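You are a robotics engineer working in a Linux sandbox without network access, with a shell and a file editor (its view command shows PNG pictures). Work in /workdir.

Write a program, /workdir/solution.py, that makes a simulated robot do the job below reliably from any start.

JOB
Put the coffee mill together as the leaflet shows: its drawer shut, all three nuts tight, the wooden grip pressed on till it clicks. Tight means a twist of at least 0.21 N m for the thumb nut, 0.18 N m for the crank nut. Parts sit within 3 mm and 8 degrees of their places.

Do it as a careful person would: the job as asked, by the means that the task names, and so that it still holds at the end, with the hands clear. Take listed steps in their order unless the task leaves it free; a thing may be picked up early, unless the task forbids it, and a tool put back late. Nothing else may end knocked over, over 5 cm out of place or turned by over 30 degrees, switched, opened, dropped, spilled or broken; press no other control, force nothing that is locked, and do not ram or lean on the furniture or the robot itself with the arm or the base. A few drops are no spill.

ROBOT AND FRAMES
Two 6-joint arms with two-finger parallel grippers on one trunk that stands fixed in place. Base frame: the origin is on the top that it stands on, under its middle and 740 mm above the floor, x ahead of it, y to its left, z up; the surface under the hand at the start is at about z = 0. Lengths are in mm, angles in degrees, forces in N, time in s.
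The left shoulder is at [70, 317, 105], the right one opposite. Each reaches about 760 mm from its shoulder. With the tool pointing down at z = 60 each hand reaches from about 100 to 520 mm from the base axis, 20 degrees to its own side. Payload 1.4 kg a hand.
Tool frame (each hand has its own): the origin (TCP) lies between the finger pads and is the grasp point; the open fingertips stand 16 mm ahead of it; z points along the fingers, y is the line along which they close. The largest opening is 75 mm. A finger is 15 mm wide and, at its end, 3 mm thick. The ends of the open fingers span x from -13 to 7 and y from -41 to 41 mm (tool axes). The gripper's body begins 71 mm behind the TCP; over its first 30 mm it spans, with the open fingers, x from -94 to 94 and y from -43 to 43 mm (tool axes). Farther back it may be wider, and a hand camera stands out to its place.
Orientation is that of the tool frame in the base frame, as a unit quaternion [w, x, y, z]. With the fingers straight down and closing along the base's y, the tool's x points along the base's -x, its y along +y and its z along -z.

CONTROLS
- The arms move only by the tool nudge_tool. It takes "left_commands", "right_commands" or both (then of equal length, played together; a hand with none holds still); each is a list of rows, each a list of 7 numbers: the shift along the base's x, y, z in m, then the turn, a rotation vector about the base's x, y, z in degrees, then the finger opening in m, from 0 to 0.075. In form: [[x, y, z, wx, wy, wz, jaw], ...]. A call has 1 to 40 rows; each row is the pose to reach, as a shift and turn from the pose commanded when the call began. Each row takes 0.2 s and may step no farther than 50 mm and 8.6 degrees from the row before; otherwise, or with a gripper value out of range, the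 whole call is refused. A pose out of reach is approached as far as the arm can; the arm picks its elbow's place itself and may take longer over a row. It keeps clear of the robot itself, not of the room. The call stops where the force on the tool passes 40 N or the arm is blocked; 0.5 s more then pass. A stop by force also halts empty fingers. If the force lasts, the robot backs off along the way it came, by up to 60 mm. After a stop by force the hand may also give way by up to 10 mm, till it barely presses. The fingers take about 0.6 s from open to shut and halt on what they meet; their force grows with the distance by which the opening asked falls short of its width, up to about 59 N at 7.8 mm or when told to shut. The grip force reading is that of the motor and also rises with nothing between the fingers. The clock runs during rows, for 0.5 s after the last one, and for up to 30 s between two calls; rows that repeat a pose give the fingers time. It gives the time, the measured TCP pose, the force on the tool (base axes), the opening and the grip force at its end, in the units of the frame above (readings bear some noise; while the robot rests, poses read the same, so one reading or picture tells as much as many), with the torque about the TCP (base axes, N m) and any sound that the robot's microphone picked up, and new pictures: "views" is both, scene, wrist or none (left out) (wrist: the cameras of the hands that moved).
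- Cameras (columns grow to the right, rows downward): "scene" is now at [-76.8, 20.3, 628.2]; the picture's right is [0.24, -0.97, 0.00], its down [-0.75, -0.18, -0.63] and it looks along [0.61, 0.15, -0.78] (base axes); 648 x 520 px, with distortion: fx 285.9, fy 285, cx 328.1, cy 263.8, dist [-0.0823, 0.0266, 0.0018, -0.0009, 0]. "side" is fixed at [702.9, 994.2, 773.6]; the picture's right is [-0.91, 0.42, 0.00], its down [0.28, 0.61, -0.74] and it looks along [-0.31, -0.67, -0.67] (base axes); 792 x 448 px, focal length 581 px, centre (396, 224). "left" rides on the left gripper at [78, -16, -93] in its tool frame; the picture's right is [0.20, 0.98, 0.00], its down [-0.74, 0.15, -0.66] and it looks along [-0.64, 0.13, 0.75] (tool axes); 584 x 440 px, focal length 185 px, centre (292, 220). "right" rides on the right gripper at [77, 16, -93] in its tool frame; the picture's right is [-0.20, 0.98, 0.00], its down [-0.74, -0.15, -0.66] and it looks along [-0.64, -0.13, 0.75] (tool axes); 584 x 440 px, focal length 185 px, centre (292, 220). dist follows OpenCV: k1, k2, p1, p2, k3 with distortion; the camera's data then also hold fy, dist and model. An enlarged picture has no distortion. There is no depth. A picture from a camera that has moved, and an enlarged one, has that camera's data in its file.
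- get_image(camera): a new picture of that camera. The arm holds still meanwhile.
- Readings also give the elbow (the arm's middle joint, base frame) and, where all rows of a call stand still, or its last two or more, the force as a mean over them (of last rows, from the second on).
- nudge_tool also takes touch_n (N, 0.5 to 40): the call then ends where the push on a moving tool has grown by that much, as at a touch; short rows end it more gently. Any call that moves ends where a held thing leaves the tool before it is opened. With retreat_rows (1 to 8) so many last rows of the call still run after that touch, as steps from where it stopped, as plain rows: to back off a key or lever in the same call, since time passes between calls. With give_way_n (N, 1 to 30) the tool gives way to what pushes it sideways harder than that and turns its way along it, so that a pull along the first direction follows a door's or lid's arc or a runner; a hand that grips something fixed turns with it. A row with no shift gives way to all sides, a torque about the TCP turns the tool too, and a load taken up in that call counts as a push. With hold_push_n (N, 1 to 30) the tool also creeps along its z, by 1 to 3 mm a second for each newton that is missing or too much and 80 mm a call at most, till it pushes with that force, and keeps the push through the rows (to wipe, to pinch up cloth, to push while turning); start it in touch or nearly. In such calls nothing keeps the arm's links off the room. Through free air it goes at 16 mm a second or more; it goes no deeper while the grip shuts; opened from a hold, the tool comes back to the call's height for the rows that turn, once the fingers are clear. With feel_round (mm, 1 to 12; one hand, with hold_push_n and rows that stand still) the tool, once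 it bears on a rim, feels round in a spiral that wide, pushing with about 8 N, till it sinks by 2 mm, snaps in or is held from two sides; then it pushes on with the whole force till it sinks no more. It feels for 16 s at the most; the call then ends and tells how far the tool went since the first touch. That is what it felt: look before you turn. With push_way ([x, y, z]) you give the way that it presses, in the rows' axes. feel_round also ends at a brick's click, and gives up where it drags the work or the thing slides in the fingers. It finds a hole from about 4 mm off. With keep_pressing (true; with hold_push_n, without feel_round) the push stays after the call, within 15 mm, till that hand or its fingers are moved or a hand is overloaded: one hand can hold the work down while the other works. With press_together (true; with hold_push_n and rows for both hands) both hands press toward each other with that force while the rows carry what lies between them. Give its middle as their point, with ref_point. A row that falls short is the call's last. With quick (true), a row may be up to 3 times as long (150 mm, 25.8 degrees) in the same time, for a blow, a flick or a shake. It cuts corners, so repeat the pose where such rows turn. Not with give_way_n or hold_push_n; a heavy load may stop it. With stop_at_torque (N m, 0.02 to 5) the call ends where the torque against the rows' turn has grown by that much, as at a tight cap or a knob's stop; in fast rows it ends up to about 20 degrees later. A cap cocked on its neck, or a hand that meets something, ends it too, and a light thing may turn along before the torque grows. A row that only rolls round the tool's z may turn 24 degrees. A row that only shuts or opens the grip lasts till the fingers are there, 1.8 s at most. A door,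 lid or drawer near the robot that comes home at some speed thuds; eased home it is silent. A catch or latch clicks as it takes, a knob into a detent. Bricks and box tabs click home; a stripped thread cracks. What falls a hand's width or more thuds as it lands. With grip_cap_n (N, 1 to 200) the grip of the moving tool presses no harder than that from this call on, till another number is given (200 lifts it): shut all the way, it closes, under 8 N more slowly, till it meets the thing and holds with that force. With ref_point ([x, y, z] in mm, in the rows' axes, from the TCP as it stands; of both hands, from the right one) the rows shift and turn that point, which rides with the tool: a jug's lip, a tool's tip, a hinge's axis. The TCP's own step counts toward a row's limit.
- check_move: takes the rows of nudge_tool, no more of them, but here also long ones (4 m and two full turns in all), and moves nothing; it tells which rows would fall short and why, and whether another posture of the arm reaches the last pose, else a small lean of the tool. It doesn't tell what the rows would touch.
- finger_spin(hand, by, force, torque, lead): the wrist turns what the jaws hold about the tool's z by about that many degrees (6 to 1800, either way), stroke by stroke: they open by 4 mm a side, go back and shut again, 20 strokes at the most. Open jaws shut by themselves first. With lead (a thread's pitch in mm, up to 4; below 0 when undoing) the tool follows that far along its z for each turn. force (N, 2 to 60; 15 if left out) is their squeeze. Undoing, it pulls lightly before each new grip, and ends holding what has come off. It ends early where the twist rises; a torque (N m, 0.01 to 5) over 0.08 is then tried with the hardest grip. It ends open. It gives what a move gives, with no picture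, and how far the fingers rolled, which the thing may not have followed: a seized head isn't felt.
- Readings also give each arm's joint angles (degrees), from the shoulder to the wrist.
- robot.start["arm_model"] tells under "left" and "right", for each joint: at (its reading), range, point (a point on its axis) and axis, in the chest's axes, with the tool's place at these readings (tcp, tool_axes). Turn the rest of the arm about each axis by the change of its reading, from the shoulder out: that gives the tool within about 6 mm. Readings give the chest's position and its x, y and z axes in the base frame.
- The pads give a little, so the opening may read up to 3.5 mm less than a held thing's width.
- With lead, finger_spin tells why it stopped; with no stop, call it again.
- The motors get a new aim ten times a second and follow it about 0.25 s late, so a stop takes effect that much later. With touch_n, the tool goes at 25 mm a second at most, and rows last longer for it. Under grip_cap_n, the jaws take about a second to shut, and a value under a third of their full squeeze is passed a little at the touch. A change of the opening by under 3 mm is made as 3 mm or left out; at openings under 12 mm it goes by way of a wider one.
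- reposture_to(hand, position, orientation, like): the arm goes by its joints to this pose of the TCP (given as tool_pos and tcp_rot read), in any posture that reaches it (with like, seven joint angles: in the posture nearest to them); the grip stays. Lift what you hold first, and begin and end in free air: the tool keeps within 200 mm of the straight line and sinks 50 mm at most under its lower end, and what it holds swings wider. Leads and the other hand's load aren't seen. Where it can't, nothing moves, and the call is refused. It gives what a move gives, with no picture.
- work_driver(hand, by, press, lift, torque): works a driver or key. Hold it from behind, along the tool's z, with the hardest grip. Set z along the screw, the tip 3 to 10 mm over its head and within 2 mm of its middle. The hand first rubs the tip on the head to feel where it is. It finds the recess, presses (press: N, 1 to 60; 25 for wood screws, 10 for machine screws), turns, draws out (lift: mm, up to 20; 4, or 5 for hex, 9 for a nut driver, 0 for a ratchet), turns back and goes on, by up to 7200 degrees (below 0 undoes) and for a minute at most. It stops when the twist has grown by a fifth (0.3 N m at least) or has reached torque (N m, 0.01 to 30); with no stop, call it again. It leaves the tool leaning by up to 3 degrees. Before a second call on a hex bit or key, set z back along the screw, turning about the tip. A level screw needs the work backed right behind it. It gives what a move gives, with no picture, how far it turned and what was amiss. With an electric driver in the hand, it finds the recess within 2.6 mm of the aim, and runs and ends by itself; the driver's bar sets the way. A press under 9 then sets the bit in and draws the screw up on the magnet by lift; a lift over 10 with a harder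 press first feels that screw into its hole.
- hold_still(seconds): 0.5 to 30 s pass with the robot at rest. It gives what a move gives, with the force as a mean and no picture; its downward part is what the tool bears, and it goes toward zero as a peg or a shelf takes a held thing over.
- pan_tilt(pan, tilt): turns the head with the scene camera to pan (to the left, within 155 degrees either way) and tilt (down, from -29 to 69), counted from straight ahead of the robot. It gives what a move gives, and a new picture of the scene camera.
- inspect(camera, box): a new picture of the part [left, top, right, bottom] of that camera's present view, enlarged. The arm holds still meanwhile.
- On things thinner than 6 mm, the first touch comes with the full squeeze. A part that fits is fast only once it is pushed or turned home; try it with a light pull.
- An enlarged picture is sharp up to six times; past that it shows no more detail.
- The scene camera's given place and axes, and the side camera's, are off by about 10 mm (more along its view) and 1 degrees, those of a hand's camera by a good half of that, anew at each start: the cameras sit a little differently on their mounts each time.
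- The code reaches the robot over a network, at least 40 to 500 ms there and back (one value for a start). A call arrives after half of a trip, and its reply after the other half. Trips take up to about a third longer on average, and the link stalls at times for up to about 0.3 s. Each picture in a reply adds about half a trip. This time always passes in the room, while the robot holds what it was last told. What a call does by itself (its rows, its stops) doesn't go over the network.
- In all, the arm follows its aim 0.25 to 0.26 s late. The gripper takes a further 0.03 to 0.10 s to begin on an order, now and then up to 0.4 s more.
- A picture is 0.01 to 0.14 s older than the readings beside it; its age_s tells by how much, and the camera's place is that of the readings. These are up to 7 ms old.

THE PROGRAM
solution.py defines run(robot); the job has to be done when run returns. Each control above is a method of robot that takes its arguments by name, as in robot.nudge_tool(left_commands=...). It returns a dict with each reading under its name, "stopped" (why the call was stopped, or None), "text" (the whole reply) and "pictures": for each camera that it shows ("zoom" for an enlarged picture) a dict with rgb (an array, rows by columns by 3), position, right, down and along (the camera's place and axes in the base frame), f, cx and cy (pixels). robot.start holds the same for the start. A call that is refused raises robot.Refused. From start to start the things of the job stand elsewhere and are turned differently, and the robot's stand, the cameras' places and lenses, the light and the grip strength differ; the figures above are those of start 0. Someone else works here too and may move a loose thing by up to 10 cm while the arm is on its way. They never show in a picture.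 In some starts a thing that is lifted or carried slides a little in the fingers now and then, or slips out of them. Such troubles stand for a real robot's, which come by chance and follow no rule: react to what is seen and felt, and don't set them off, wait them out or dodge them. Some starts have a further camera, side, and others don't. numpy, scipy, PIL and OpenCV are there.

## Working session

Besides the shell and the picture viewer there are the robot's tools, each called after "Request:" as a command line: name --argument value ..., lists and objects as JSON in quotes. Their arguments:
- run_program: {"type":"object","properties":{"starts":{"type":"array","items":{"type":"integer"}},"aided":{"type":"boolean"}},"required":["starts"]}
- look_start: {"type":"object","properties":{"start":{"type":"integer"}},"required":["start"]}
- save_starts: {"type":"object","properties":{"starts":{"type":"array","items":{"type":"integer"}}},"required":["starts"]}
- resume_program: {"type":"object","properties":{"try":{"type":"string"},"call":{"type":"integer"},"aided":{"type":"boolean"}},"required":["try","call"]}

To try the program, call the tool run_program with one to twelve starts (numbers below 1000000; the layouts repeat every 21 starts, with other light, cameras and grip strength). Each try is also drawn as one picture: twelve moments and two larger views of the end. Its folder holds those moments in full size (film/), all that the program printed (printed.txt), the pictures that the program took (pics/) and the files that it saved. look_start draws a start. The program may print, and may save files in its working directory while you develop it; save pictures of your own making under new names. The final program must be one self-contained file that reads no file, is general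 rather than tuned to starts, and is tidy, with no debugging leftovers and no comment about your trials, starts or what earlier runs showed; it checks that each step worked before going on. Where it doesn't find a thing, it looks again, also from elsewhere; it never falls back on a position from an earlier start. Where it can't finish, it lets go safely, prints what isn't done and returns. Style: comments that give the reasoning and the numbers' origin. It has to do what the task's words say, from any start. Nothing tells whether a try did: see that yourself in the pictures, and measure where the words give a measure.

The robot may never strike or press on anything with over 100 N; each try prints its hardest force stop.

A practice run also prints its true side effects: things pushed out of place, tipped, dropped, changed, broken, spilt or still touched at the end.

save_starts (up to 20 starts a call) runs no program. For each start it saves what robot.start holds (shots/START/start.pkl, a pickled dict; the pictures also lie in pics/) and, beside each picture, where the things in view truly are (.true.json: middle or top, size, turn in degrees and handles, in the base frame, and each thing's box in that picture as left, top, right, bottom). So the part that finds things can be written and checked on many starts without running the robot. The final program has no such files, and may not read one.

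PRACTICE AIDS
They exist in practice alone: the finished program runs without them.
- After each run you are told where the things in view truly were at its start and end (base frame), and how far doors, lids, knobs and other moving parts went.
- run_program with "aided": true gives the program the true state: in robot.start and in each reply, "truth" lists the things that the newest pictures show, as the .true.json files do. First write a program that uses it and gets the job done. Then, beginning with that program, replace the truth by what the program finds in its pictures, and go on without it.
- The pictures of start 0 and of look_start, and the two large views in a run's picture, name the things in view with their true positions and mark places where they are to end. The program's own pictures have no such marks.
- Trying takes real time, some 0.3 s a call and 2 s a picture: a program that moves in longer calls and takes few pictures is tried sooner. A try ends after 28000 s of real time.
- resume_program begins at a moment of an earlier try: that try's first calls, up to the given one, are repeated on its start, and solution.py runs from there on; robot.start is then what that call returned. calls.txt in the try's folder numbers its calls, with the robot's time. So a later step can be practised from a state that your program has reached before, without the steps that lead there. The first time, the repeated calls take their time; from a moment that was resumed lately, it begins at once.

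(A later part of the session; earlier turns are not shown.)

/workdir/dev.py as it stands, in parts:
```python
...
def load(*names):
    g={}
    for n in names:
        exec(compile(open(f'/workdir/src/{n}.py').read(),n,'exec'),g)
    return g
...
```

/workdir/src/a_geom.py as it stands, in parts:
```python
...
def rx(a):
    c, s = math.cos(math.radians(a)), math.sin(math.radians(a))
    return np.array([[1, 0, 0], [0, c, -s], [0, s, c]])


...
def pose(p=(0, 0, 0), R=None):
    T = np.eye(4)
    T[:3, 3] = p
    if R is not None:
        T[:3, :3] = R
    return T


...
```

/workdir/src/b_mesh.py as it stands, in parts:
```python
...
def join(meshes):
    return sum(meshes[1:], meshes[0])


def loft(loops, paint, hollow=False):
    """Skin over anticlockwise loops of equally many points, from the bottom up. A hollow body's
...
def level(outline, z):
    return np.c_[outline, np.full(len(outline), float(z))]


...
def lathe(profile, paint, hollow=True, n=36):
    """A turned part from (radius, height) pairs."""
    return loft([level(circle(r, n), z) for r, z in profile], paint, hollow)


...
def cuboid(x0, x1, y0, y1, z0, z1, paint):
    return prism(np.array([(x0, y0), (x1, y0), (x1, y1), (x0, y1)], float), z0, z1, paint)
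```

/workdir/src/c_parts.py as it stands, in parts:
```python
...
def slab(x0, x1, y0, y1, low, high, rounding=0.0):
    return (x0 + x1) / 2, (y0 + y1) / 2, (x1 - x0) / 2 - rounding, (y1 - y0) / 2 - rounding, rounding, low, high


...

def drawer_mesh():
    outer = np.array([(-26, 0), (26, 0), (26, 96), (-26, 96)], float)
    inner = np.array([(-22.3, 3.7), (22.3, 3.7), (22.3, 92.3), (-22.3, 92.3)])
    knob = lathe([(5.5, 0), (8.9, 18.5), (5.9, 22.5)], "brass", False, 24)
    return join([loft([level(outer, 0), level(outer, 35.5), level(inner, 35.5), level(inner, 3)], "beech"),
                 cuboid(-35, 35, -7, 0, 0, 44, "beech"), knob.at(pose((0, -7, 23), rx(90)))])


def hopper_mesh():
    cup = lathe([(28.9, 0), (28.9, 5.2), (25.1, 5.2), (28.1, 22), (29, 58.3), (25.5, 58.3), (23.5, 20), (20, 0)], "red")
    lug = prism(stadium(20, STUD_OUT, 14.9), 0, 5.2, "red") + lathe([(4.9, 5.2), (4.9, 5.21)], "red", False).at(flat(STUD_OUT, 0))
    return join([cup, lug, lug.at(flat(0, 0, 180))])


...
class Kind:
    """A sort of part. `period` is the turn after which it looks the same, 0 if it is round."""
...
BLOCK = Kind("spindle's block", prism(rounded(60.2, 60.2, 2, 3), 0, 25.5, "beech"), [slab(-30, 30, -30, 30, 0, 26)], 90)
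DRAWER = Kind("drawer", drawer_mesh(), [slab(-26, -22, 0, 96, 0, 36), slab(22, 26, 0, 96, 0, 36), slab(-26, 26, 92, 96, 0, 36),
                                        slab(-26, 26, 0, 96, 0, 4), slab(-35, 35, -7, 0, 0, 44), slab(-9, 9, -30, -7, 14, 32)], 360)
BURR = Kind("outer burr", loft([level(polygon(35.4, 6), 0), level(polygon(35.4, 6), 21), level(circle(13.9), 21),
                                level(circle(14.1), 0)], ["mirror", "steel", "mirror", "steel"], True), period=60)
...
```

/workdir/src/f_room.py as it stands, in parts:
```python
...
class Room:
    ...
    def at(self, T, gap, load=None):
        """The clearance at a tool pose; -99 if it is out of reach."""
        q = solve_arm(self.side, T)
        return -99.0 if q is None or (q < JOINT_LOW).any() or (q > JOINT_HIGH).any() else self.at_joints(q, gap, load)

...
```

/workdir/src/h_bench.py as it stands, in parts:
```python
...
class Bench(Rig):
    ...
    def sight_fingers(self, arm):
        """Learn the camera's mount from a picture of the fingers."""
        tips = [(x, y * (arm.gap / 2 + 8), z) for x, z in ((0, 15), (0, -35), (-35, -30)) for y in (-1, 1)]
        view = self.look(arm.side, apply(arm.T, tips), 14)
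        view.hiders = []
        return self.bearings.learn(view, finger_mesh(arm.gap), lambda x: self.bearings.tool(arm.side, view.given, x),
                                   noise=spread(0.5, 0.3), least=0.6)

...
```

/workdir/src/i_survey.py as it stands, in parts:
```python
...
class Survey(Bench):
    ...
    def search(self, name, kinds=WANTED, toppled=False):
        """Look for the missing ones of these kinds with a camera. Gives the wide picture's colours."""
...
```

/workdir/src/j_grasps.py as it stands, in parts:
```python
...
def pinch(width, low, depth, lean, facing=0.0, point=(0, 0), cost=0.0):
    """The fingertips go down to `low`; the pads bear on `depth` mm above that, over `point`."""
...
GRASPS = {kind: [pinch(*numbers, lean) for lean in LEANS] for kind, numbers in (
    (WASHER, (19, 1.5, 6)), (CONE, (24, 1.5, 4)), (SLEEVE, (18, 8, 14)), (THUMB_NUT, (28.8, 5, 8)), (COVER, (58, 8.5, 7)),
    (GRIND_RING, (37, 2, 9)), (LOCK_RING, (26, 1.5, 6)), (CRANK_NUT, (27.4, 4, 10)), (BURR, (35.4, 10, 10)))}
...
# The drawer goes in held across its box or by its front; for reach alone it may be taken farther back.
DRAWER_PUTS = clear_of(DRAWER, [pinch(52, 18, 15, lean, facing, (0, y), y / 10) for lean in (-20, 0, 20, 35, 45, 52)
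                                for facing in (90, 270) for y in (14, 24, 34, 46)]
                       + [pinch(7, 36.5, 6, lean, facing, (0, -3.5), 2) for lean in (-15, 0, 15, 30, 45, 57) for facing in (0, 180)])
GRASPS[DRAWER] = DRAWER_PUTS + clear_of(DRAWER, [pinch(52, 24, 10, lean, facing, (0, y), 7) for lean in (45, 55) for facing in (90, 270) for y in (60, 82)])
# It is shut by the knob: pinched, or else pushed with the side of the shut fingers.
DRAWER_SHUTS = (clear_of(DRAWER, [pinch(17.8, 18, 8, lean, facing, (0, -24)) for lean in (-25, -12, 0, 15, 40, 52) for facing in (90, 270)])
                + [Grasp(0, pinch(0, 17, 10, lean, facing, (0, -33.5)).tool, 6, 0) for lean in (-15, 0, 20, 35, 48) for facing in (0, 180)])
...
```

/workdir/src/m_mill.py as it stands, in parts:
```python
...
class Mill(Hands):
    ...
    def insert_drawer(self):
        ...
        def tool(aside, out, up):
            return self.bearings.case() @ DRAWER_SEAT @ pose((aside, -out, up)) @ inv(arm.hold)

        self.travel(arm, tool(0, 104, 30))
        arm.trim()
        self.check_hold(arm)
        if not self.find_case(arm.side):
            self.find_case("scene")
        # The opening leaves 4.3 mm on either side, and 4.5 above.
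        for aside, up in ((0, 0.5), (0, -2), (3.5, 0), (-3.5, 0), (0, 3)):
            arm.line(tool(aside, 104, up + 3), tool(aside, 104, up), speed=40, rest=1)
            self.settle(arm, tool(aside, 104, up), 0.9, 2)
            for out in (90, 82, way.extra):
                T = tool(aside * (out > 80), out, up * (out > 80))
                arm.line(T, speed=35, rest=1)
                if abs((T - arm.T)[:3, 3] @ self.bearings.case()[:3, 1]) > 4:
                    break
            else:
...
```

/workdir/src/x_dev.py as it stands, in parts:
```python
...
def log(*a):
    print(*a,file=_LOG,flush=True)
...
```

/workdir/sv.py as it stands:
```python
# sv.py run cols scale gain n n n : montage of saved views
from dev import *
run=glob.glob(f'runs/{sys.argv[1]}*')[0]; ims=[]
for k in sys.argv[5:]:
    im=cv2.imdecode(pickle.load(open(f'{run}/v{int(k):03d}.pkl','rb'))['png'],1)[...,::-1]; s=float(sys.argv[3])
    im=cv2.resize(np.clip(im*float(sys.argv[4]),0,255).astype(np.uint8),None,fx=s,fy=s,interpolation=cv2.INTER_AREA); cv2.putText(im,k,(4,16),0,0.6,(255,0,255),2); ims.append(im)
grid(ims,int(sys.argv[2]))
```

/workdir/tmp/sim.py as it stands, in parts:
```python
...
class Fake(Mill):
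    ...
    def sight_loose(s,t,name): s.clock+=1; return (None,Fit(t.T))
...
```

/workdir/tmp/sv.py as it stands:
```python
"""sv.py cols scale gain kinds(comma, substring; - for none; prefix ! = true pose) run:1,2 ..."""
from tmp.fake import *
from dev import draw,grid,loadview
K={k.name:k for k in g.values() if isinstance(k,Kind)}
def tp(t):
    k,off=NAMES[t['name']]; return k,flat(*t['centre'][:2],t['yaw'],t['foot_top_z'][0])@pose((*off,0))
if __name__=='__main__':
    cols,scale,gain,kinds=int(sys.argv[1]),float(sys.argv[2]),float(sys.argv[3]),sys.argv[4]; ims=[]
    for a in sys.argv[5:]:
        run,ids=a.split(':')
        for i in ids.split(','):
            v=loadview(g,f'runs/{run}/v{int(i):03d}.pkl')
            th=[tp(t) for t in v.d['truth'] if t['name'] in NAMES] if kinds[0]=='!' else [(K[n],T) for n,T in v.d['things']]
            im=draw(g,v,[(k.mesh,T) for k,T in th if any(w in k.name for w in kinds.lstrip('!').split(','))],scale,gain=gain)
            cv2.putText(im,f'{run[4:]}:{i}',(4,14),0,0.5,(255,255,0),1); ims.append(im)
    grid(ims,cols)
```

```bash
cd /workdir && cat > tmp/e1.py <<'EOF'
from tmp.ed import *
cut('c_parts','def drawer_mesh','def hopper_mesh','''def drawer_mesh():
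    outer = np.array([(-27.5, 0), (27.5, 0), (27.5, 96), (-27.5, 96)])
    inner = np.array([(-24.1, 3.8), (24.1, 3.8), (24.1, 92.6), (-24.1, 92.6)])
    knob = lathe([(7.45, 0), (9.55, 19.5), (6, 22.5)], "brass", False, 24)
    return join([loft([level(outer, 0), level(outer, 35.4), level(inner, 35.4), level(inner, 4.9)], "beech"),
                 cuboid(-35, 35, -7.5, 0, 0, 43.6, "beech"), knob.at(pose((0, -7.5, 23.8), rx(90)))])


''')
cut('c_parts','DRAWER = Kind','BURR = Kind','''DRAWER = Kind("drawer", drawer_mesh(), [slab(-27.5, -24, 0, 96, 0, 36), slab(24, 27.5, 0, 96, 0, 36), slab(-27.5, 27.5, 92, 96, 0, 36),
                                        slab(-27.5, 27.5, 0, 96, 0, 5), slab(-35, 35, -7.6, 0, 0, 44), slab(-9.4, 9.4, -30, -7, 14, 33.3)], 360)
''')
sub('j_grasps','[pinch(52, 18, 15,','[pinch(55, 18, 15,')
sub('j_grasps','[pinch(7, 36.5, 6, lean, facing, (0, -3.5), 2)','[pinch(7.8, 37, 6, lean, facing, (0, -3.8), 6)')
sub('j_grasps','[pinch(52, 24, 10,','[pinch(55, 24, 10,')
sub('j_grasps','[pinch(17.8, 18, 8,','[pinch(18.5, 19, 8,')
sub('m_mill','leaves 4.3 mm on either side, and 4.5 above.','leaves 2.8 mm on either side, and 4 above.')
sub('m_mill','(3.5, 0), (-3.5, 0)','(2.5, 0), (-2.5, 0)')
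EOF
./py tmp/e1.py; cat > tmp/t.py <<'EOF'
from tmp.fake import *
print(len(DRAWER_PUTS),[g.width for g in DRAWER_PUTS].count(55),len(GRASPS[DRAWER]),len(DRAWER_SHUTS))
EOF
./py tmp/t.py; grep -v "sight_case\|FOUND\|sight_fingers" runs/031_start13/log.txt | sed -n '/STEP 3/,$p' | cut -c1-170 | awk '!/stroke/ || /TRUE/' | head -150
```

```text
46 34 54 16
STEP 3 shut the drawer #266 376s cpu 26 real 443
      sight_loose v80 #268 cone burr scene => fit(0.78 n148 s0.5 [ 0.3  0.1 -0.3 -0.1  0.   0.7]) 
      sight_loose v81 #269 crank arm scene => fit(0.80 n173 s0.7 [ 1.8 -1.6 -0.5 -0.  -0.   0.8]) 
      sight_loose v82 #270 thumb nut scene => fit(0.75 n175 s0.3 [-0.3 -0.   0.3  0.  -0.   1.4]) 
      sight_seated v84 #273 drawer left 2.0 4.0 0.7 1.5 0.3 1.5 => fit(0.59 n174 s1.3 [-1.   3.1  0.3 -0.6 -0.7 -0.3]) TRUE [ -2.  -93.8  14. ] yaw -1 tilt 0
      sight_seated v86 #282 drawer left 2.0 4.0 0.7 1.5 0.3 1.5 => fit(0.58 n285 s1.5 [ 0.2  0.2  0.5 -1.  -1.3  0.3]) TRUE [ -0.7 -56.3  14. ] yaw -0 tilt 0
   state 4 call 283
STEP 4 bring the case within reach #283 396s cpu 27 real 471
      sight_loose v88 #285 cone burr scene => fit(0.77 n150 s0.5 [ 0.2  0.1 -0.4 -0.1  0.   0.1]) 
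      sight_loose v89 #286 thumb nut scene => fit(0.78 n176 s0.3 [-0.3 -0.   0.3  0.  -0.   1.3]) 
   state 5 call 287
STEP 5 put the outer burr on #287 399s cpu 29 real 479
      sight_loose v91 #289 cone burr scene => fit(0.76 n150 s0.5 [ 0.3  0.1 -0.3 -0.1 -0.  -0. ]) 
      sight_loose v92 #290 thumb nut scene => fit(0.75 n175 s0.5 [-0.3  0.   0.3  0.  -0.1  2.6]) 
  > take_thing #290 399s cpu 30 outer burr way(left lean 15 w35 score 20 extra  blk [])
      sight_loose v93 #292 outer burr left => fit(0.69 n611 s3.4 [ 0.3  0.7 -1.9  0.   0.1 -0.3]) 
      sight_held v94 #298 left => fit(0.52 n312 s1.1 [-0.3  0.6  0.1  0.5 -0.7  0.2]) 
      sight_held v95 #300 left => fit(0.59 n313 s1.2 [-0.1 -0.   0.5  1.2  0.7  0.5]) 
  > feel_in #301 418s cpu 31 left
        sink #306 True [-0.5  0.1 92.8] -> [ 0.2  1.  86.7] short 0.7 F [2.8, 0.2, -0.1]
        sink #308 True [ 0.2  1.  86.7] -> [-0.3  0.9 81.5] short -0.5 F [0.0, -0.1, 0.9]
        sink #309 True [-0.3  0.9 81.5] -> [-0.3  0.9 81.5] short 0.5 F [0.9, 0.6, 0.5]
      sight_seated v97 #312 outer burr left 1.0 1.0 2.0 1.0 1.0 2.0 => fit(0.62 n489 s1.1 [-1.  -0.6  0.2  0.2 -0.3 -0.4]) TRUE [ 0.  -0.9 81. ] yaw 59 tilt 0
   state 6 call 313
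STEP 6 put the spindle on #313 433s cpu 31 real 533
      sight_loose v99 #315 cone burr scene => fit(0.79 n149 s0.7 [ 0.4  0.1 -0.5 -0.1  0.   2.3]) 
      sight_loose v100 #316 thumb nut scene => fit(0.78 n176 s0.4 [-0.2 -0.2  0.3  0.  -0.   1.8]) 
  > take_thing #316 433s cpu 32 spindle way(left lean 25 w6 score 19 extra  blk [])
      sight_loose v101 #318 spindle left => fit(0.73 n538 s1.1 [ 0.7 -2.2 -0.  -0.2  0.1  3.5]) 
      sight_held v102 #324 left => fit(0.62 n420 s1.1 [ 0.3  0.3 -0.4  0.7 -0.1 -0.6]) 
      sight_held v103 #326 left => fit(0.63 n422 s0.3 [ 0.   0.  -0.1 -0.2 -0.2 -0.5]) 
  > feel_in #327 452s cpu 33 left
        sink #330 False [-0.5  0.2 84.1] -> [ 0.2  0.2 79.7] short 1.7 F [1.6, 1.9, 6.2]
        sink #337 False [-0.2 -0.2 84.7] -> [ 0.6 -0.3 79.6] short 1.6 F [1.4, 0.6, 7.6]
        sink #343 False [ 0.7  1.4 84.1] -> [ 0.9  1.3 79.5] short 1.5 F [2.3, 0.0, 8.8]
        sink #350 False [ 0.4 -2.1 84.2] -> [ 0.5 -2.1 79.6] short 1.6 F [1.8, 0.1, 7.2]
        sink #356 False [ 1.  -0.2 83.4] -> [ 1.1  0.5 79.4] short 1.4 F [0.1, 0.0, 8.5]
        sink #360 False [-0.3  2.2 84.4] -> [-0.5  2.6 79.3] short 1.3 F [1.0, 1.4, 6.2]
        sink #365 False [-0.8 -2.  84.7] -> [-0.8 -2.  79.3] short 1.3 F [0.5, 0.9, 10.8]
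        sink #369 False [-1.2  1.2 84.2] -> [-0.8  1.6 79.3] short 1.3 F [0.8, 0.5, 10.0]
        sink #374 False [-1.4 -1.1 83. ] -> [-2.  -0.5 79.5] short 1.5 F [1.1, -0.3, 10.3]
        sink #379 False [ 0.9 -1.1 83.8] -> [ 1.5 -1.5 79.6] short 1.6 F [1.8, 1.2, 10.0]
        sink #386 True [-1.3  3.4 84. ] -> [ 0.1  3.4 78.6] short 0.6 F [-0.1, -0.4, 1.6]
        sink #387 True [ 0.1  3.4 78.6] -> [-0.3  4.4 75. ] short 1.0 F [0.2, 1.0, 0.7]
        sink #388 True [-0.3  4.4 75. ] -> [-0.3  4.6 65.2] short 0.2 F [1.6, 0.6, 0.2]
      sight_seated v105 #391 spindle left 1.0 1.0 2.0 1.0 1.0 2.0 => fit(0.70 n501 s1.3 [ 0.  -0.6 -2.1  0.1  0.5 -0.1]) TRUE [-0.7 -0.2 65. ] yaw 1 tilt 0
   state 7 call 392
STEP 7 put the thrust washer on #392 535s cpu 34 real 696
      sight_loose v107 #394 cone burr scene => fit(0.77 n150 s0.6 [ 0.4  0.3 -0.5 -0.1 -0.  -0.1]) 
      sight_loose v108 #395 crank arm scene => fit(0.81 n191 s0.6 [-0.1  0.  -0.4  0.   0.1 -0.6]) 
  > take_thing #395 535s cpu 34 thrust washer way(left lean 35 w19 score 19 extra  blk [])
      sight_loose v109 #397 thrust washer left => fit(0.74 n423 s1.3 [ 0.1 -0.   0.4 -0.2 -0.1  3.2]) 
      sight_held v110 #403 left => fit(0.53 n257 s1.2 [ 0.3  0.4  0.2 -1.3 -1.9  0.1]) 
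      sight_held v111 #405 left => fit(0.59 n257 s0.4 [-0.1 -0.1 -0.  -0.1  0.3  0.1]) 
  > feel_in #406 554s cpu 36 left
        sink #408 True [  0.2  -0.6 208.6] -> [  0.   -1.6 203.8] short 0.9 F [1.5, -0.3, 2.4]
        sink #409 True [  0.   -1.6 203.8] -> [  0.7  -1.8 199.8] short 0.9 F [2.5, 0.2, 2.4]
        sink #410 True [  0.7  -1.8 199.8] -> [  0.6  -0.7 189.8] short -0.2 F [1.8, 0.3, 1.8]
        sink #411 True [  0.6  -0.7 189.8] -> [  0.   -1.  185.9] short -0.1 F [2.5, -0.2, 1.7]
        sink #412 True [  0.   -1.  185.9] -> [  0.1  -0.9 140.1] short 0.1 F [2.9, 0.0, 1.0]
      sight_seated v113 #415 thrust washer left 1.0 1.0 2.0 1.0 1.0 2.0 => fit(0.68 n214 s0.9 [-0.3 -0.5 -0.3 -0.3  0.6  0.1]) TRUE [ 0.   0.5 85. ] yaw 135 tilt 0
   state 8 call 416
STEP 8 put the cone burr on #416 569s cpu 36 real 748
      sight_loose v115 #418 cone burr scene => fit(0.78 n149 s0.7 [ 0.5  0.1 -0.6 -0.1 -0.  -0.4]) 
      sight_loose v116 #419 crank arm scene => fit(0.86 n384 s0.7 [ 0.8  0.9 -1.  -0.1  0.1  0. ]) 
      sight_loose v117 #420 thumb nut scene => fit(0.80 n176 s0.2 [-0.3  0.1  0.2  0.  -0.   1. ]) 
  > take_thing #420 569s cpu 37 cone burr way(left lean 35 w24 score 17 extra  blk [])
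      sight_loose v118 #422 cone burr left => fit(0.75 n444 s0.9 [-0.5  0.4  0.4 -0.1 -0.1  2. ]) 
      sight_held v119 #426 left => fit(0.60 n405 s0.7 [-0.2  0.2  0.3  0.2 -0.5  0.6]) 
      sight_held v120 #428 left => fit(0.68 n406 s0.7 [ 0.1 -0.1 -0.1 -0.2  0.8  0.7]) 
  > feel_in #429 588s cpu 38 left
        sink #431 True [  0.3   0.1 208.4] -> [ -0.    0.6 202.4] short -0.5 F [1.4, -0.4, 1.8]
        sink #432 True [ -0.    0.6 202.4] -> [  0.1   0.7 199.1] short 0.1 F [1.7, -0.1, 1.6]
        sink #433 True [  0.1   0.7 199.1] -> [  0.7   1.  190.5] short 0.5 F [2.7, -0.4, 1.1]
        sink #434 True [  0.7   1.  190.5] -> [  0.7   0.2 185.6] short -0.3 F [2.2, -1.2, 1.2]
        sink #435 True [  0.7   0.2 185.6] -> [ -0.2  -0.2 139.6] short -0.3 F [2.3, -0.1, 1.6]
      sight_seated v122 #438 cone burr left 1.0 1.0 2.0 1.0 1.0 2.0 => fit(0.78 n355 s0.6 [ 0.4  0.2  0.5 -0.  -0.3 -0.7]) TRUE [ 0.   0.5 93. ] yaw 145 tilt 0
   state 9 call 439
STEP 9 put the sleeve on #439 604s cpu 38 real 798
      sight_loose v124 #441 crank arm scene => fit(0.85 n385 s0.7 [ 0.9  0.9 -1.  -0.1  0.1 -0. ]) 
  > take_thing #441 604s cpu 38 sleeve way(left lean 41 w18 score 20 extra  blk [])
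      sight_loose v125 #443 sleeve left => fit(0.73 n453 s3.3 [-1.3 -1.   1.5 -0.3  0.1 -3.9]) 
      sight_held v126 #448 left => fit(0.67 n187 s1.4 [ 0.1  0.4  0.1 -1.  -0.4  0.2]) 
      sight_held v127 #450 left => fit(0.71 n328 s0.3 [-0.   0.   0.   0.   0.  -0.3]) 
  > feel_in #451 620s cpu 39 left
        sink #453 True [  0.6   0.6 208.6] -> [  0.4  -0.1 202.9] short -0.1 F [1.4, -0.4, 1.7]
        sink #454 True [  0.4  -0.1 202.9] -> [  0.6   0.2 199.3] short 0.3 F [0.1, 0.3, 3.2]
        sink #455 True [  0.6   0.2 199.3] -> [  0.8  -0.3 190.2] short 0.2 F [2.5, -0.9, 1.4]
        sink #457 True [  0.8  -0.3 190.2] -> [ -0.2  -0.1 186. ] short -0.0 F [1.9, -0.8, 1.4]
        sink #458 True [ -0.2  -0.1 186. ] -> [  0.7   0.5 135.5] short 0.5 F [1.8, -0.1, 1.8]
      sight_seated v129 #461 sleeve left 1.0 1.0 2.0 1.0 1.0 2.0 => fit(0.92 n449 s0.9 [-0.7  0.3  0.7 -0.  -0.2  0.8]) TRUE [  0.    0.5 115. ] yaw 36 tilt 0
   state 10 call 462
STEP 10 put the hopper on #462 637s cpu 39 real 840
      sight_loose v131 #464 crank arm scene => fit(0.85 n383 s0.8 [ 0.9  0.8 -1.1 -0.1  0.1 -0. ]) 
      sight_loose v132 #465 thumb nut scene => fit(0.77 n176 s0.3 [-0.2 -0.2  0.2  0.  -0.   1.1]) 
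  > take_thing #465 637s cpu 40 hopper way(left lean 45 w57 score 17 extra  blk [])
      sight_loose v133 #467 hopper left => fit(0.73 n232 s0.9 [-1.6 -1.2  0.9  0.1 -0.1 -0.1]) 
      sight_held v134 #472 left => fit(0.70 n437 s2.3 [0.6 0.5 0.2 0.2 0.5 0.5]) 
      sight_held v135 #474 left => fit(0.74 n437 s1.2 [ 0.2 -0.1 -0.   0.1  0.  -0.2]) 
  > feel_in #478 655s cpu 41 left
        sink #482 True [ -0.1   0.2 111.7] -> [ -0.7  -0.4 106.2] short 0.2 F [0.4, -0.6, -0.3]
        sink #483 True [ -0.7  -0.4 106.2] -> [ -0.2   0.3 102. ] short 0.0 F [-0.4, 0.6, -0.5]
        sink #485 True [ -0.2   0.3 102. ] -> [-0.4  0.8 89.7] short 0.6 F [-1.6, 1.3, 7.0]
      sight_seated v140 #488 hopper left 1.0 1.0 2.0 1.0 1.0 2.0 => fit(0.82 n130 s1.2 [ 0.9 -0.  -0.1 -0.1  0.1 -1.8]) TRUE [-0.7  1.2 89. ] yaw 180 tilt 0
   state 11 call 489
STEP 11 tighten the first thumb nut #489 674s cpu 42 real 887
      sight_loose v142 #491 crank arm scene => fit(0.85 n380 s0.7 [ 0.8  0.7 -1.  -0.1  0.1 -0. ]) 
      sight_loose v143 #492 thumb nut scene => fit(0.78 n176 s0.4 [-0.2 -0.1  0.3  0.  -0.   2. ]) 
  > take_thing #492 674s cpu 42 thumb nut way(left lean 0 w29 score 20 extra  blk [])
      sight_loose v144 #494 thumb nut left => None 
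  > forget #494 679s cpu 43 thumb nut
  TROUBLE #494 679s the thumb nut isn't where it was ['fasten_thumb_nut', 'fasten', 'put_on', 'fetch', 'w', 'take_thing', 'approach']
      sight_loose v146 #498 crank arm scene => fit(0.85 n371 s0.7 [ 0.7  1.  -1.  -0.1  0.1  0.1]) 
  > find_all #503 688s cpu 44 
  > take_thing #505 688s cpu 45 thumb nut way(left lean 0 w29 score 20 extra  blk [])
      sight_loose v153 #507 thumb nut left => fit(0.40 n283 s1.3 [-0.  -2.5  0.6 -0.2  0.   1.2]) 
      sight_held v154 #512 left => fit(0.41 n465 s1.4 [ 0.5  0.1  1.3 -1.3  0.1  0.2]) 
      sight_held v155 #514 left => None 
      sight_held v156 #515 left => fit(0.41 n263 s0.4 [ 0.  -0.1  0.   1.5  0.1  0.1]) 
  > feel_in #516 707s cpu 47 left
        sink #518 True [-60.3  -0.5 112.3] -> [-61.   -0.4 106.7] short 0.7 F [0.7, -0.6, 0.9]
        sink #519 True [-61.   -0.4 106.7] -> [-60.7  -0.8 102.6] short 0.3 F [1.7, 0.0, 0.9]
  > screw #520 714s cpu 47 thumb nut way(left lean 0 w29 score 20 extra 50 blk []) None
        stroke 2 #524 725s twist 0.10 gap 28.9 lag [-0.1 -0.6 -0.6] -0.4 z 101.8  TRUE [-60.1  -0.2 102. ] yaw 12 tilt 0
        stroke 5 #528 737s twist 0.07 gap 28.6 lag [ 0.1 -0.5 -0.2] -0.5 z 101.3  TRUE [-60.1  -0.2 101. ] yaw -135 tilt 0
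        stroke 8 #532 749s twist 0.05 gap 28.6 lag [-0.  -0.7 -0.2] -0.8 z 100.7  TRUE [-60.1  -0.2 101. ] yaw 79 tilt 0
        stroke 11 #536 760s twist 0.08 gap 28.3 lag [-0.4 -0.3  0.1] -0.8 z 100.2  TRUE [-60.1  -0.2 100. ] yaw -68 tilt 0
        stroke 14 #540 772s twist 0.05 gap 28.1 lag [ 0.1  0.4 -0.8] -0.8 z 99.7  TRUE [-59.4   0.5 100. ] yaw 144 tilt 0
        stroke 17 #544 783s twist 0.09 gap 28.1 lag [-0.3 -0.1  0.1] -0.7 z 99.2  TRUE [-59.4   0.5  99. ] yaw -3 tilt 0
        stroke 20 #548 795s twist 0.08 gap 28.6 lag [0.3 0.3 0.5] -0.3 z 98.7  TRUE [-59.4   0.5  99. ] yaw -149 tilt 0
        stroke 23 #552 807s twist 0.04 gap 28.6 lag [0.1 0.9 0.1] -0.5 z 98.1  TRUE [-59.4   0.5  98. ] yaw 64 tilt 0
        stroke 26 #556 819s twist 0.02 gap 28.9 lag [ 0.  -0.5  0.4] -0.7 z 97.6  TRUE [-59.4   0.5  98. ] yaw -83 tilt 0
        stroke 29 #560 831s twist 0.01 gap 28.9 lag [ 0.2 -0.  -0.2] -0.3 z 97.1  TRUE [-59.4   0.5  97. ] yaw 129 tilt 0
        stroke 32 #564 842s twist 0.01 gap 28.9 lag [-0.1  0.4 -0.2] -0.8 z 96.6  TRUE [-59.4   0.5  97. ] yaw -17 tilt 0
        stroke 35 #568 854s twist 0.04 gap 28.6 lag [ 0.   0.7 -0.1] -0.7 z 96.0  TRUE [-59.4   0.5  96. ] yaw -164 tilt 0
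        stroke 38 #572 865s twist 0.07 gap 28.6 lag [-0.1 -0.2  0.5] -0.7 z 95.5  TRUE [-59.4   0.5  96. ] yaw 49 tilt 0
        stroke 41 #576 877s twist 0.07 gap 28.3 lag [-0.2  0.1  0.6] -0.8 z 95.0  TRUE [-60.1   1.2  95. ] yaw -98 tilt 0
        stroke 44 #580 889s twist 0.62 gap 28.3 lag [-0.2  1.5  0.4] -3.9 z 94.6  TRUE [-60.1   1.2  95. ] yaw 123 tilt 0
      sight_seated v158 #584 thumb nut left 1.0 1.0 2.0 1.0 1.0 2.0 => None TRUE [-60.1   1.2  95. ] yaw 120 tilt 0
   state 12 call 585
STEP 12 tighten the second thumb nut #585 897s cpu 48 real 1270
      sight_loose v160 #587 thumb nut scene => fit(0.77 n176 s0.4 [-0.5  0.2  0.2  0.  -0.   2.3]) 
  > take_thing #587 897s cpu 49 thumb nut way(left lean 35 w29 score 18 extra  blk [])
      sight_loose v161 #589 thumb nut left => fit(0.46 n256 s1.9 [ 0.4 -0.2  1.   0.1 -0.2  0.6]) 
      sight_held v162 #595 left => fit(0.43 n257 s1.7 [-0.2  0.8  1.2 -0.6  0.2  0.2]) 
      sight_held v163 #597 left => None 
      sight_held v164 #598 left => fit(0.40 n450 s0.6 [-0.  -0.1 -0.6  1.1 -2.   0.2]) 
  > feel_in #599 916s cpu 51 left
        sink #602 False [ 59.9  -0.3 112. ] -> [ 59.3   0.4 108.3] short 2.2 F [0.4, -0.7, 2.1]
        sink #608 True [ 59.1   0.7 111.6] -> [ 58.    1.1 105.9] short -0.1 F [0.1, -0.3, 2.6]
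```

```bash
cd /workdir && cat > lg <<'EOF'
#!/bin/bash
# lg run [from-pattern] : compact log
grep -v "sight_case\|sight_fingers\|scene => fit\|^   state" runs/$1/log.txt | sed -n "/${2:-STEP 0}/,${3:+/$3/}${3:-\$}p" 2>/dev/null | cut -c1-${W:-160}
EOF
cat > lg <<'EOF'
#!/usr/bin/env python3
import sys,re
L=open('/workdir/runs/%s/log.txt'%sys.argv[1]).read().split('\n')
a=sys.argv[2] if len(sys.argv)>2 else 'STEP 0'; b=sys.argv[3] if len(sys.argv)>3 else 'zzzz'
on=False
for l in L:
    if a in l: on=True
    elif on and b in l: break
    if not on or re.search(r'sight_case.*fit|sight_fingers.*fit|sight_loose.*scene => fit|^   state',l): continue
    if 'sink' in l and 'True' in l and '-s' not in sys.argv: continue
    m=re.search(r'stroke (\d+).*twist (\S+)',l)
    if m and int(m[1])%9 and float(m[2])<0.17: continue
    print(re.sub(r' +',' ',l)[:170])
EOF
chmod +x lg; ./lg 031_start13 "STEP 12" | head -60; ./py tmp/sv.py 3 0.9 1.3 'thumb nut' 031_start13:144,153,161 ; ls runs/031_start13/v2*.pkl | tail -1
```

```text
STEP 12 tighten the second thumb nut #585 897s cpu 48 real 1270
 > take_thing #587 897s cpu 49 thumb nut way(left lean 35 w29 score 18 extra blk [])
 sight_loose v161 #589 thumb nut left => fit(0.46 n256 s1.9 [ 0.4 -0.2 1. 0.1 -0.2 0.6]) 
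 sight_held v162 #595 left => fit(0.43 n257 s1.7 [-0.2 0.8 1.2 -0.6 0.2 0.2]) 
 sight_held v163 #597 left => None 
 sight_held v164 #598 left => fit(0.40 n450 s0.6 [-0. -0.1 -0.6 1.1 -2. 0.2]) 
 > feel_in #599 916s cpu 51 left
 sink #602 False [ 59.9 -0.3 112. ] -> [ 59.3 0.4 108.3] short 2.2 F [0.4, -0.7, 2.1]
 > screw #610 932s cpu 51 thumb nut way(left lean 35 w29 score 36 extra 120 blk []) None
 stroke 0 #611 936s twist 0.00 gap 28.1 lag [ 0.2 1.3 -0.5] -0.2 z 101.9 
 stroke 9 #623 988s twist 0.02 gap 28.3 lag [-0.3 0.2 -0.3] -0.8 z 98.1 
 stroke 18 #635 1039s twist 0.30 gap 28.9 lag [-0.7 1.1 -0.2] -2.0 z 94.6 
 stroke 19 #636 1045s twist 0.42 gap 28.9 lag [-0.8 1. -0.3] -2.1 z 94.6 
 sight_seated v166 #639 thumb nut left 1.0 1.0 2.0 1.0 1.0 2.0 => fit(0.45 n474 s2.0 [-1.2 -1.3 1.9 -0.5 -0.5 0.1]) TRUE [60.1 -0.2 95. ] yaw 155 tilt 0
STEP 13 put the hopper cover on #640 1049s cpu 52 real 1529
 > take_thing #642 1049s cpu 52 hopper cover way(left lean 41 w58 score 20 extra blk [])
 sight_loose v169 #644 hopper cover left => fit(0.70 n499 s2.9 [-3.2 2. 0.5 0.6 -0. -0.6]) 
 sight_held v170 #648 left => fit(0.47 n286 s0.9 [-0.3 0.1 0.5 0.4 0.3 0.3]) 
 sight_held v171 #650 left => fit(0.50 n287 s0.2 [-0. 0. -0. -0.1 0.1 0. ]) 
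 sight_case v172 #651 left 0.5 => None 
 sight_case v173 #652 left 0.5 => None 
 sight_case v174 #653 left 0.6 => None 
 > feel_in #654 1069s cpu 54 left
 sight_seated v176 #666 hopper cover left 1.0 1.0 2.0 1.0 1.0 2.0 => fit(0.73 n395 s0.8 [ 0.2 -0.6 -1. 0. -0.2 0.5]) TRUE [ 0. -0.9 142. ] yaw -178 tilt 0
STEP 14 put the grind ring on #667 1089s cpu 54 real 1577
 > take_thing #669 1089s cpu 55 grind ring way(left lean 35 w37 score 20 extra blk [])
 sight_loose v179 #671 grind ring left => fit(0.57 n343 s3.9 [-0.5 0.9 2.4 -0.3 -0.3 -4.2]) 
 sight_held v180 #677 left => fit(0.56 n336 s0.7 [ 0.2 0.1 0.2 -1.1 -0.6 0.1]) 
 sight_held v181 #679 left => fit(0.55 n587 s0.3 [ 0. -0. -0. -0.1 0.2 0.3]) 
 sight_case v182 #680 left 0.5 => None 
 > feel_in #681 1109s cpu 56 left
 sight_seated v184 #690 grind ring left 1.0 1.0 2.0 1.0 1.0 2.0 => fit(0.45 n316 s0.9 [ 0.1 -0.8 0.7 0.3 -0.3 0.1]) TRUE [ -0.7 -0.2 158. ] yaw -45 tilt 0
STEP 15 put the lock ring on #691 1125s cpu 57 real 1617
 > take_thing #693 1125s cpu 57 lock ring way(left lean 35 w26 score 17 extra blk [])
 sight_loose v187 #695 lock ring left => fit(0.72 n547 s3.0 [-1.2 -2.1 1.4 -0.3 -0.1 0.6]) 
 sight_held v188 #701 left => fit(0.57 n281 s1.0 [ 0.1 0.3 0.2 -1. -1.9 0.1]) 
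 sight_held v189 #703 left => fit(0.58 n281 s0.2 [ 0. 0. -0. 0. 0.2 0.2]) 
 > feel_in #704 1142s cpu 58 left
 sink #710 False [ -0.3 0.1 199.3] -> [ -0.4 0.7 192. ] short 2.0 F [2.1, 0.7, 1.3]
 sight_seated v191 #719 lock ring left 1.0 1.0 2.0 1.0 1.0 2.0 => fit(0.85 n500 s0.5 [ 0.1 -0.2 -0.3 0.1 -0.2 0.7]) TRUE [ 0. -0.9 170. ] yaw -148 tilt 0
STEP 16 put the crank arm on #720 1164s cpu 59 real 1657
 > take_thing #722 1164s cpu 60 crank arm way(left lean 35 w24 score 16 extra blk [])
 sight_loose v194 #724 crank arm left => fit(0.67 n551 s1.1 [-1. 1.7 0.2 0.1 -0.2 0.1]) 
 sight_held v195 #728 left => fit(0.57 n290 s4.1 [-0.3 0.5 0.1 0.2 -0.3 -5.8]) 
 sight_held v196 #730 left => fit(0.58 n289 s1.7 [-0.2 -0.2 0.1 0.1 0.3 -0. ]) 
 sight_case v197 #731 left 0.5 => None 
 > feel_in #732 1183s cpu 62 left
 sink #737 False [ -0.1 -0.8 209.1] -> [ -2. 0.7 205.9] short 2.8 F [1.3, -1.3, 2.9]
 sight_seated v199 #749 crank arm left 1.0 1.0 2.0 1.0 1.0 2.0 => fit(0.57 n298 s3.8 [ 0. -0.4 0.3 2.7 -2.5 0.7]) TRUE [ 0.9 -0.1 173. ] yaw 1 tilt 4
STEP 17 tighten the crank nut #750 1208s cpu 62 real 1711
 sight_seated v201 #752 crank arm scene 1.0 2.0 2.0 5.0 => fit(0.73 n165 s2.1 [ 0.5 0.5 0.2 3.4 -2.4 1.1]) TRUE [ 0.9 -0.1 173. ] yaw 1 tilt 4
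 > take_thing #752 1208s cpu 63 crank nut way(left lean 35 w27 score 20 extra blk [])
 sight_loose v202 #754 crank nut left => None 
 > forget #754 1214s cpu 64 crank nut
 TROUBLE #754 1214s the crank nut isn't where it was ['fasten_crank_nut', 'fasten', 'put_on', 'fetch', 'w', 'take_thing', 'approach']
 > find_all #761 1222s cpu 65 
 FOUND crank nut [310.8 131.4 10.2] 0 v208
 sight_seated v209 #764 crank arm scene 1.0 2.0 2.0 5.0 => fit(0.68 n470 s0.3 [ 0.4 -0.3 -0.1 -0.3 -0. -0.4]) TRUE [ 0.9 -0.1 173. ] yaw 1 tilt 4
 > take_thing #764 1222s cpu 66 crank nut way(left lean 35 w27 score 20 extra blk [])
 sight_loose v210 #766 crank nut left => None 
runs/031_start13/v242.pkl
```

View /workdir/tmp/a.png

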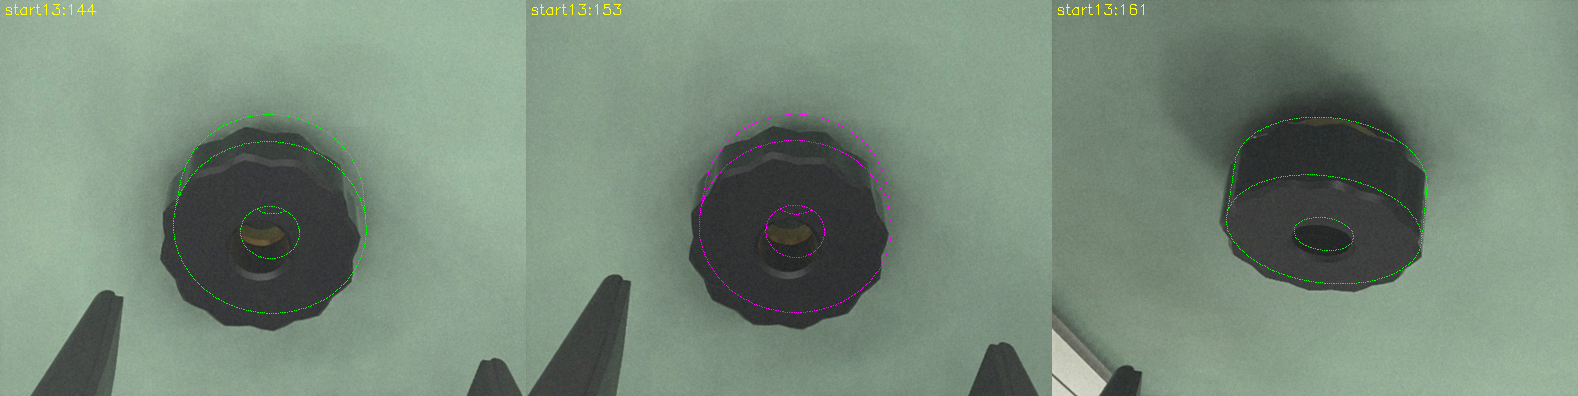

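```bash
cd /workdir && ./py tmp/sv.py 3 0.9 1.3 'crank nut' 031_start13:202,208,210; cp tmp/a.png tmp/b.png; ./lg 031_start31 "STEP 7" | head -24;  ./py tmp/sv.py 3 0.9 1.3 'thrust washer' 031_start31:$(grep "sight_loose.*thrust washer left" runs/031_start31/log.txt | sed 's/.*sight_loose v\([0-9]*\).*/\1/' | head -3 | paste -sd,); cat shapefit.py | head -40
```

```text
STEP 7 put the thrust washer on #178 268s cpu 28 real 280
 > rake #180 268s cpu 29 thrust washer way(right lean 40 w0 score -2 extra blk [])
 TROUBLE #180 268s there is no free path ['fit', 'put_on', 'fetch', 'shift', 'w', 'rake', 'begin', 'park', 'travel']
 > rake #184 271s cpu 29 thrust washer way(right lean 40 w0 score -2 extra blk [])
 TROUBLE #184 271s there is no free path ['fit', 'put_on', 'fetch', 'shift', 'w', 'rake', 'begin', 'park', 'travel']
 > rake #188 275s cpu 30 thrust washer way(right lean 40 w0 score -2 extra blk [])
 TROUBLE #188 275s there is no free path ['fit', 'put_on', 'fetch', 'shift', 'w', 'rake', 'begin', 'park', 'travel']
 > rake #192 278s cpu 31 thrust washer way(right lean 40 w0 score -2 extra blk [])
 sight_loose v83 #195 thrust washer right => None 
 > forget #195 289s cpu 31 thrust washer
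 TROUBLE #195 289s the thrust washer isn't where it was ['fit', 'put_on', 'fetch', 'shift', 'w', 'rake', 'approach']
 > find_all #203 300s cpu 32 
 FOUND thrust washer [ 34.2 183.7 4. ] 0 v90
 > rake #205 300s cpu 33 thrust washer way(right lean 40 w0 score -2 extra blk [])
 !! #206 306s nudge_tool None ["right hand out of reach, approached as far as the arm can: row 19 (row 19: the arm would meet the robot's body; short by 3.0 mm and 0.0 de
 sight_loose v91 #207 thrust washer right => None 
 > forget #207 306s cpu 33 thrust washer
 TROUBLE #207 306s the thrust washer isn't where it was ['fit', 'put_on', 'fetch', 'shift', 'w', 'rake', 'approach']
 FOUND thrust washer [ 34. 183.5 4. ] 0 v96
 > rake #214 309s cpu 34 thrust washer way(right lean 40 w0 score -2 extra blk [])
 !! #215 314s nudge_tool None ["right hand out of reach, approached as far as the arm can: row 4 (row 4: the arm would meet the robot's body; short by 5.0 mm and 0.0 degr
 sight_loose v97 #216 thrust washer right => None 
 > forget #216 314s cpu 34 thrust washer
 TROUBLE #216 314s the thrust washer isn't where it was ['fit', 'put_on', 'fetch', 'shift', 'w', 'rake', 'approach']
from dev import *
g=load('a_geom','b_mesh','d_vision'); globals().update(g)
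def shapefit(build,par,fixed,obs,rounds=(8,6,4,3,2.5,2,2,2),sig=3.0,verbose=True,count=500):
    """obs: list of [view,T,prior]"""
    par=dict(par); names=[k for k in par if k not in fixed]; p0=np.array([par[k] for k in names],float)
    steps=[np.zeros(6) for o in obs]; T0=[o[1].copy() for o in obs]
    for reach in rounds:
        m=build(**par); D=[]
        for k in names:
            q=dict(par); q[k]+=0.01; D.append((build(**q).points-m.points)/0.01)
        D=np.array(D).reshape(len(names),-1,3)
        n=len(names); blocks=[]
        for i,(v,T,prior) in enumerate(obs):
            e,s=outline(v,m,T,(),count)
            if len(e)<10: blocks.append(None); continue
            P,d=edge_points(m,e,s); at,nr=drawn_at(v,T,P,d); miss,clear=nearest_edges(v,at,nr,reach)
            J=np.einsum('nk,nkj->nj',nr,motion_rows(v,apply(T,P),T[:3,3]))
            dP=D[:,m.edges[e,0]]*(1-s)[None,:,None]+D[:,m.edges[e,1]]*s[None,:,None]
            Js=np.einsum('nj,knj->nk',J[:,:3],dP@T[:3,:3].T)
            blocks.append((J,Js,miss,clear))
        x=np.zeros(n+6*len(obs)); cur=np.array([par[k] for k in names],float)
        for it in range(4):
            A=np.zeros((len(x),len(x))); b=np.zeros(len(x)); A[:n,:n]=np.eye(n)/sig**2; b[:n]=(p0-cur)/sig**2; cov=[]
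            for i,bl in enumerate(blocks):
                sl=slice(n+6*i,n+6*i+6); S=np.linalg.inv(obs[i][2]); A[sl,sl]+=S; b[sl]-=S@steps[i]
                if bl is None: continue
                J,Js,miss,clear=bl; left=miss-J@x[sl]-Js@x[:n]; w=clear/(1+(left/(0.3*reach))**2)**2
                cov.append(np.mean(clear*np.exp(-.5*(left/1.2)**2)))
                idx=np.r_[np.arange(n),np.arange(n+6*i,n+6*i+6)]; JJ=np.c_[Js,J]
                A[np.ix_(idx,idx)]+=JJ.T@(JJ*w[:,None]); b[idx]+=JJ.T@(w*miss)
            x=np.linalg.solve(A,b)
        for k,d in zip(names,x): par[k]+=d
        for i,o in enumerate(obs):
            steps[i]+=x[n+6*i:n+6*i+6]; o[1]=stepped(T0[i],steps[i],T0[i][:3,3])
    sd=np.sqrt(np.diag(np.linalg.inv(A)))[:n]
    if verbose: print(' '.join('%s=%.2f%s'%(k,par[k],'?' if s>0.4 else '') for k,s in zip(names,sd)),'| cover',np.round(np.percentile(cov,[0,50,100]),2))
    return parTraceback (most recent call last):
  File "/workdir/tmp/sv.py", line 12, in <module>
    v=loadview(g,f'runs/{run}/v{int(i):03d}.pkl')
                                ~~~^^^
ValueError: invalid literal for int() with base 10: ''
```

View /workdir/tmp/b.png

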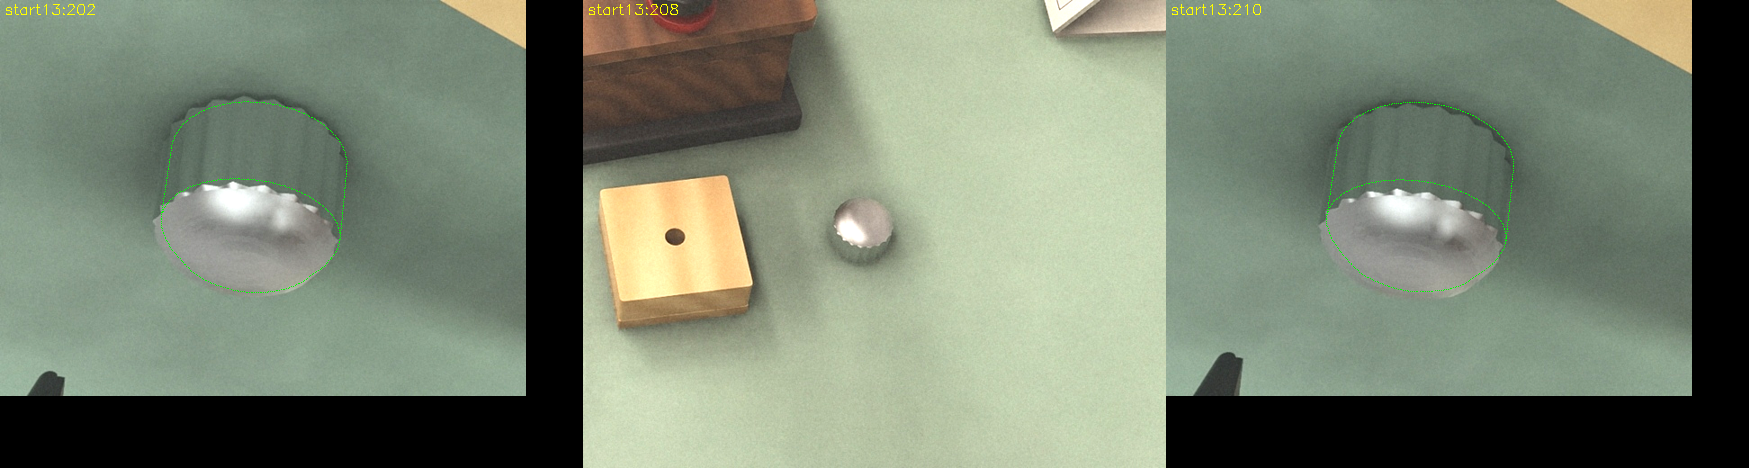

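View /workdir/tmp/a.png

```text
The path /workdir/tmp/a.png does not exist. Please provide a valid path.
```

```bash
cd /workdir && cat dev.py | sed -n 1,40p | cut -c1-200; cat tmp/fake.py | cut -c1-200 | head -20; grep "FOUND thrust" runs/031_start31/log.txt | head -3; python3 -c "
import json
L=json.load(open('layouts.json')); print(type(L), str(L)[:300])"
```

```text
import sys,pickle,glob,json,os
def load(*names):
    g={}
    for n in names:
        exec(compile(open(f'/workdir/src/{n}.py').read(),n,'exec'),g)
    return g
import numpy as np, cv2
np.set_printoptions(precision=2,suppress=True,linewidth=200)
def draw(g,view,items,scale=1,img=None,gain=1.0,count=900):
    im=cv2.resize(np.clip(view.rgb*gain,0,255).astype(np.uint8),None,fx=scale,fy=scale,interpolation=cv2.INTER_CUBIC) if img is None else img
    cols=[(0,255,0),(255,0,255),(0,255,255),(255,255,0),(255,128,0)]
    for k,(m,T) in enumerate(items):
        e,s=g['outline'](view,m,T,[x for j,x in enumerate(items) if j!=k],count)
        if not len(e): continue
        P,_=g['edge_points'](m,e,s); at=(view.project(g['apply'](T,P))+0.5)*scale-0.5
        at=np.round(at).astype(int); ok=(at[:,0]>=0)&(at[:,1]>=0)&(at[:,0]<im.shape[1])&(at[:,1]<im.shape[0]); at=at[ok]
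        im[at[:,1],at[:,0]]=cols[k%5]
        if scale>1: im[np.minimum(at[:,1]+1,im.shape[0]-1),at[:,0]]=cols[k%5]
    return im
def grid(ims,cols,out='/workdir/tmp/a.png'):
    h=max(i.shape[0] for i in ims); w=max(i.shape[1] for i in ims); rows=(len(ims)+cols-1)//cols
    W=np.zeros((rows*h,cols*w,3),np.uint8)
    for k,i in enumerate(ims): W[k//cols*h:k//cols*h+i.shape[0],k%cols*w:k%cols*w+i.shape[1]]=i
    cv2.imwrite(out,W[...,::-1])
def things(t):
    out={}
    for x in t: out[x['name']+('2' if x['name'] in out else '')]=x
    return out
CORE=('a_geom','b_mesh','c_parts','d_vision','e_bearings','f_room','g_rig')
def loadview(g,f):
    d=pickle.load(open(f,'rb')); d['rgb']=cv2.imdecode(d['png'],1)[...,::-1]
    v=g['View'](d,d['camera']); v.name=d['name']; v.given=d['given']; v.d=d
    if v.name!='scene':
        b=g['Bearings'](d['mounts']); b.x=d['x']; v.hiders=[g['finger_mesh'](d['gap'][v.name]).at(g['inv'](b.mount(v.name)))]
    return v
import dev,json,sys,time,glob,os,pickle,numpy as np
g=dev.load(*[os.path.basename(f)[:-3] for f in sorted(glob.glob('/workdir/src/[a-w]_*.py'))]); globals().update(g)
src=open('/workdir/src/x_dev.py').read(); exec(src[src.index('NAMES='):src.index('def true_pose')])
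L=json.load(open('/workdir/layouts.json'))
      FOUND thrust washer [ 35.  183.6   4. ] 0 v30
      FOUND thrust washer [ 34.2 183.7   4. ] 0 v90
      FOUND thrust washer [ 34.  183.5   4. ] 0 v96
<class 'dict'> {'0': [{'name': 'mill case', 'centre': [239.0, 362.0, 55.0], 'size': [156.0, 144.0, 109.0], 'yaw': 117.0, 'tilt': 0, 'foot_top_z': [0.0, 109.0], 'box': [0, 104, 221, 268]}, {'name': 'grounds drawer', 'centre': [466.0, 395.0, 22.0], 'size': [70.0, 125.0, 44.0], 'yaw': 44.0, 'tilt': 0, 'foot_top_z': [
```

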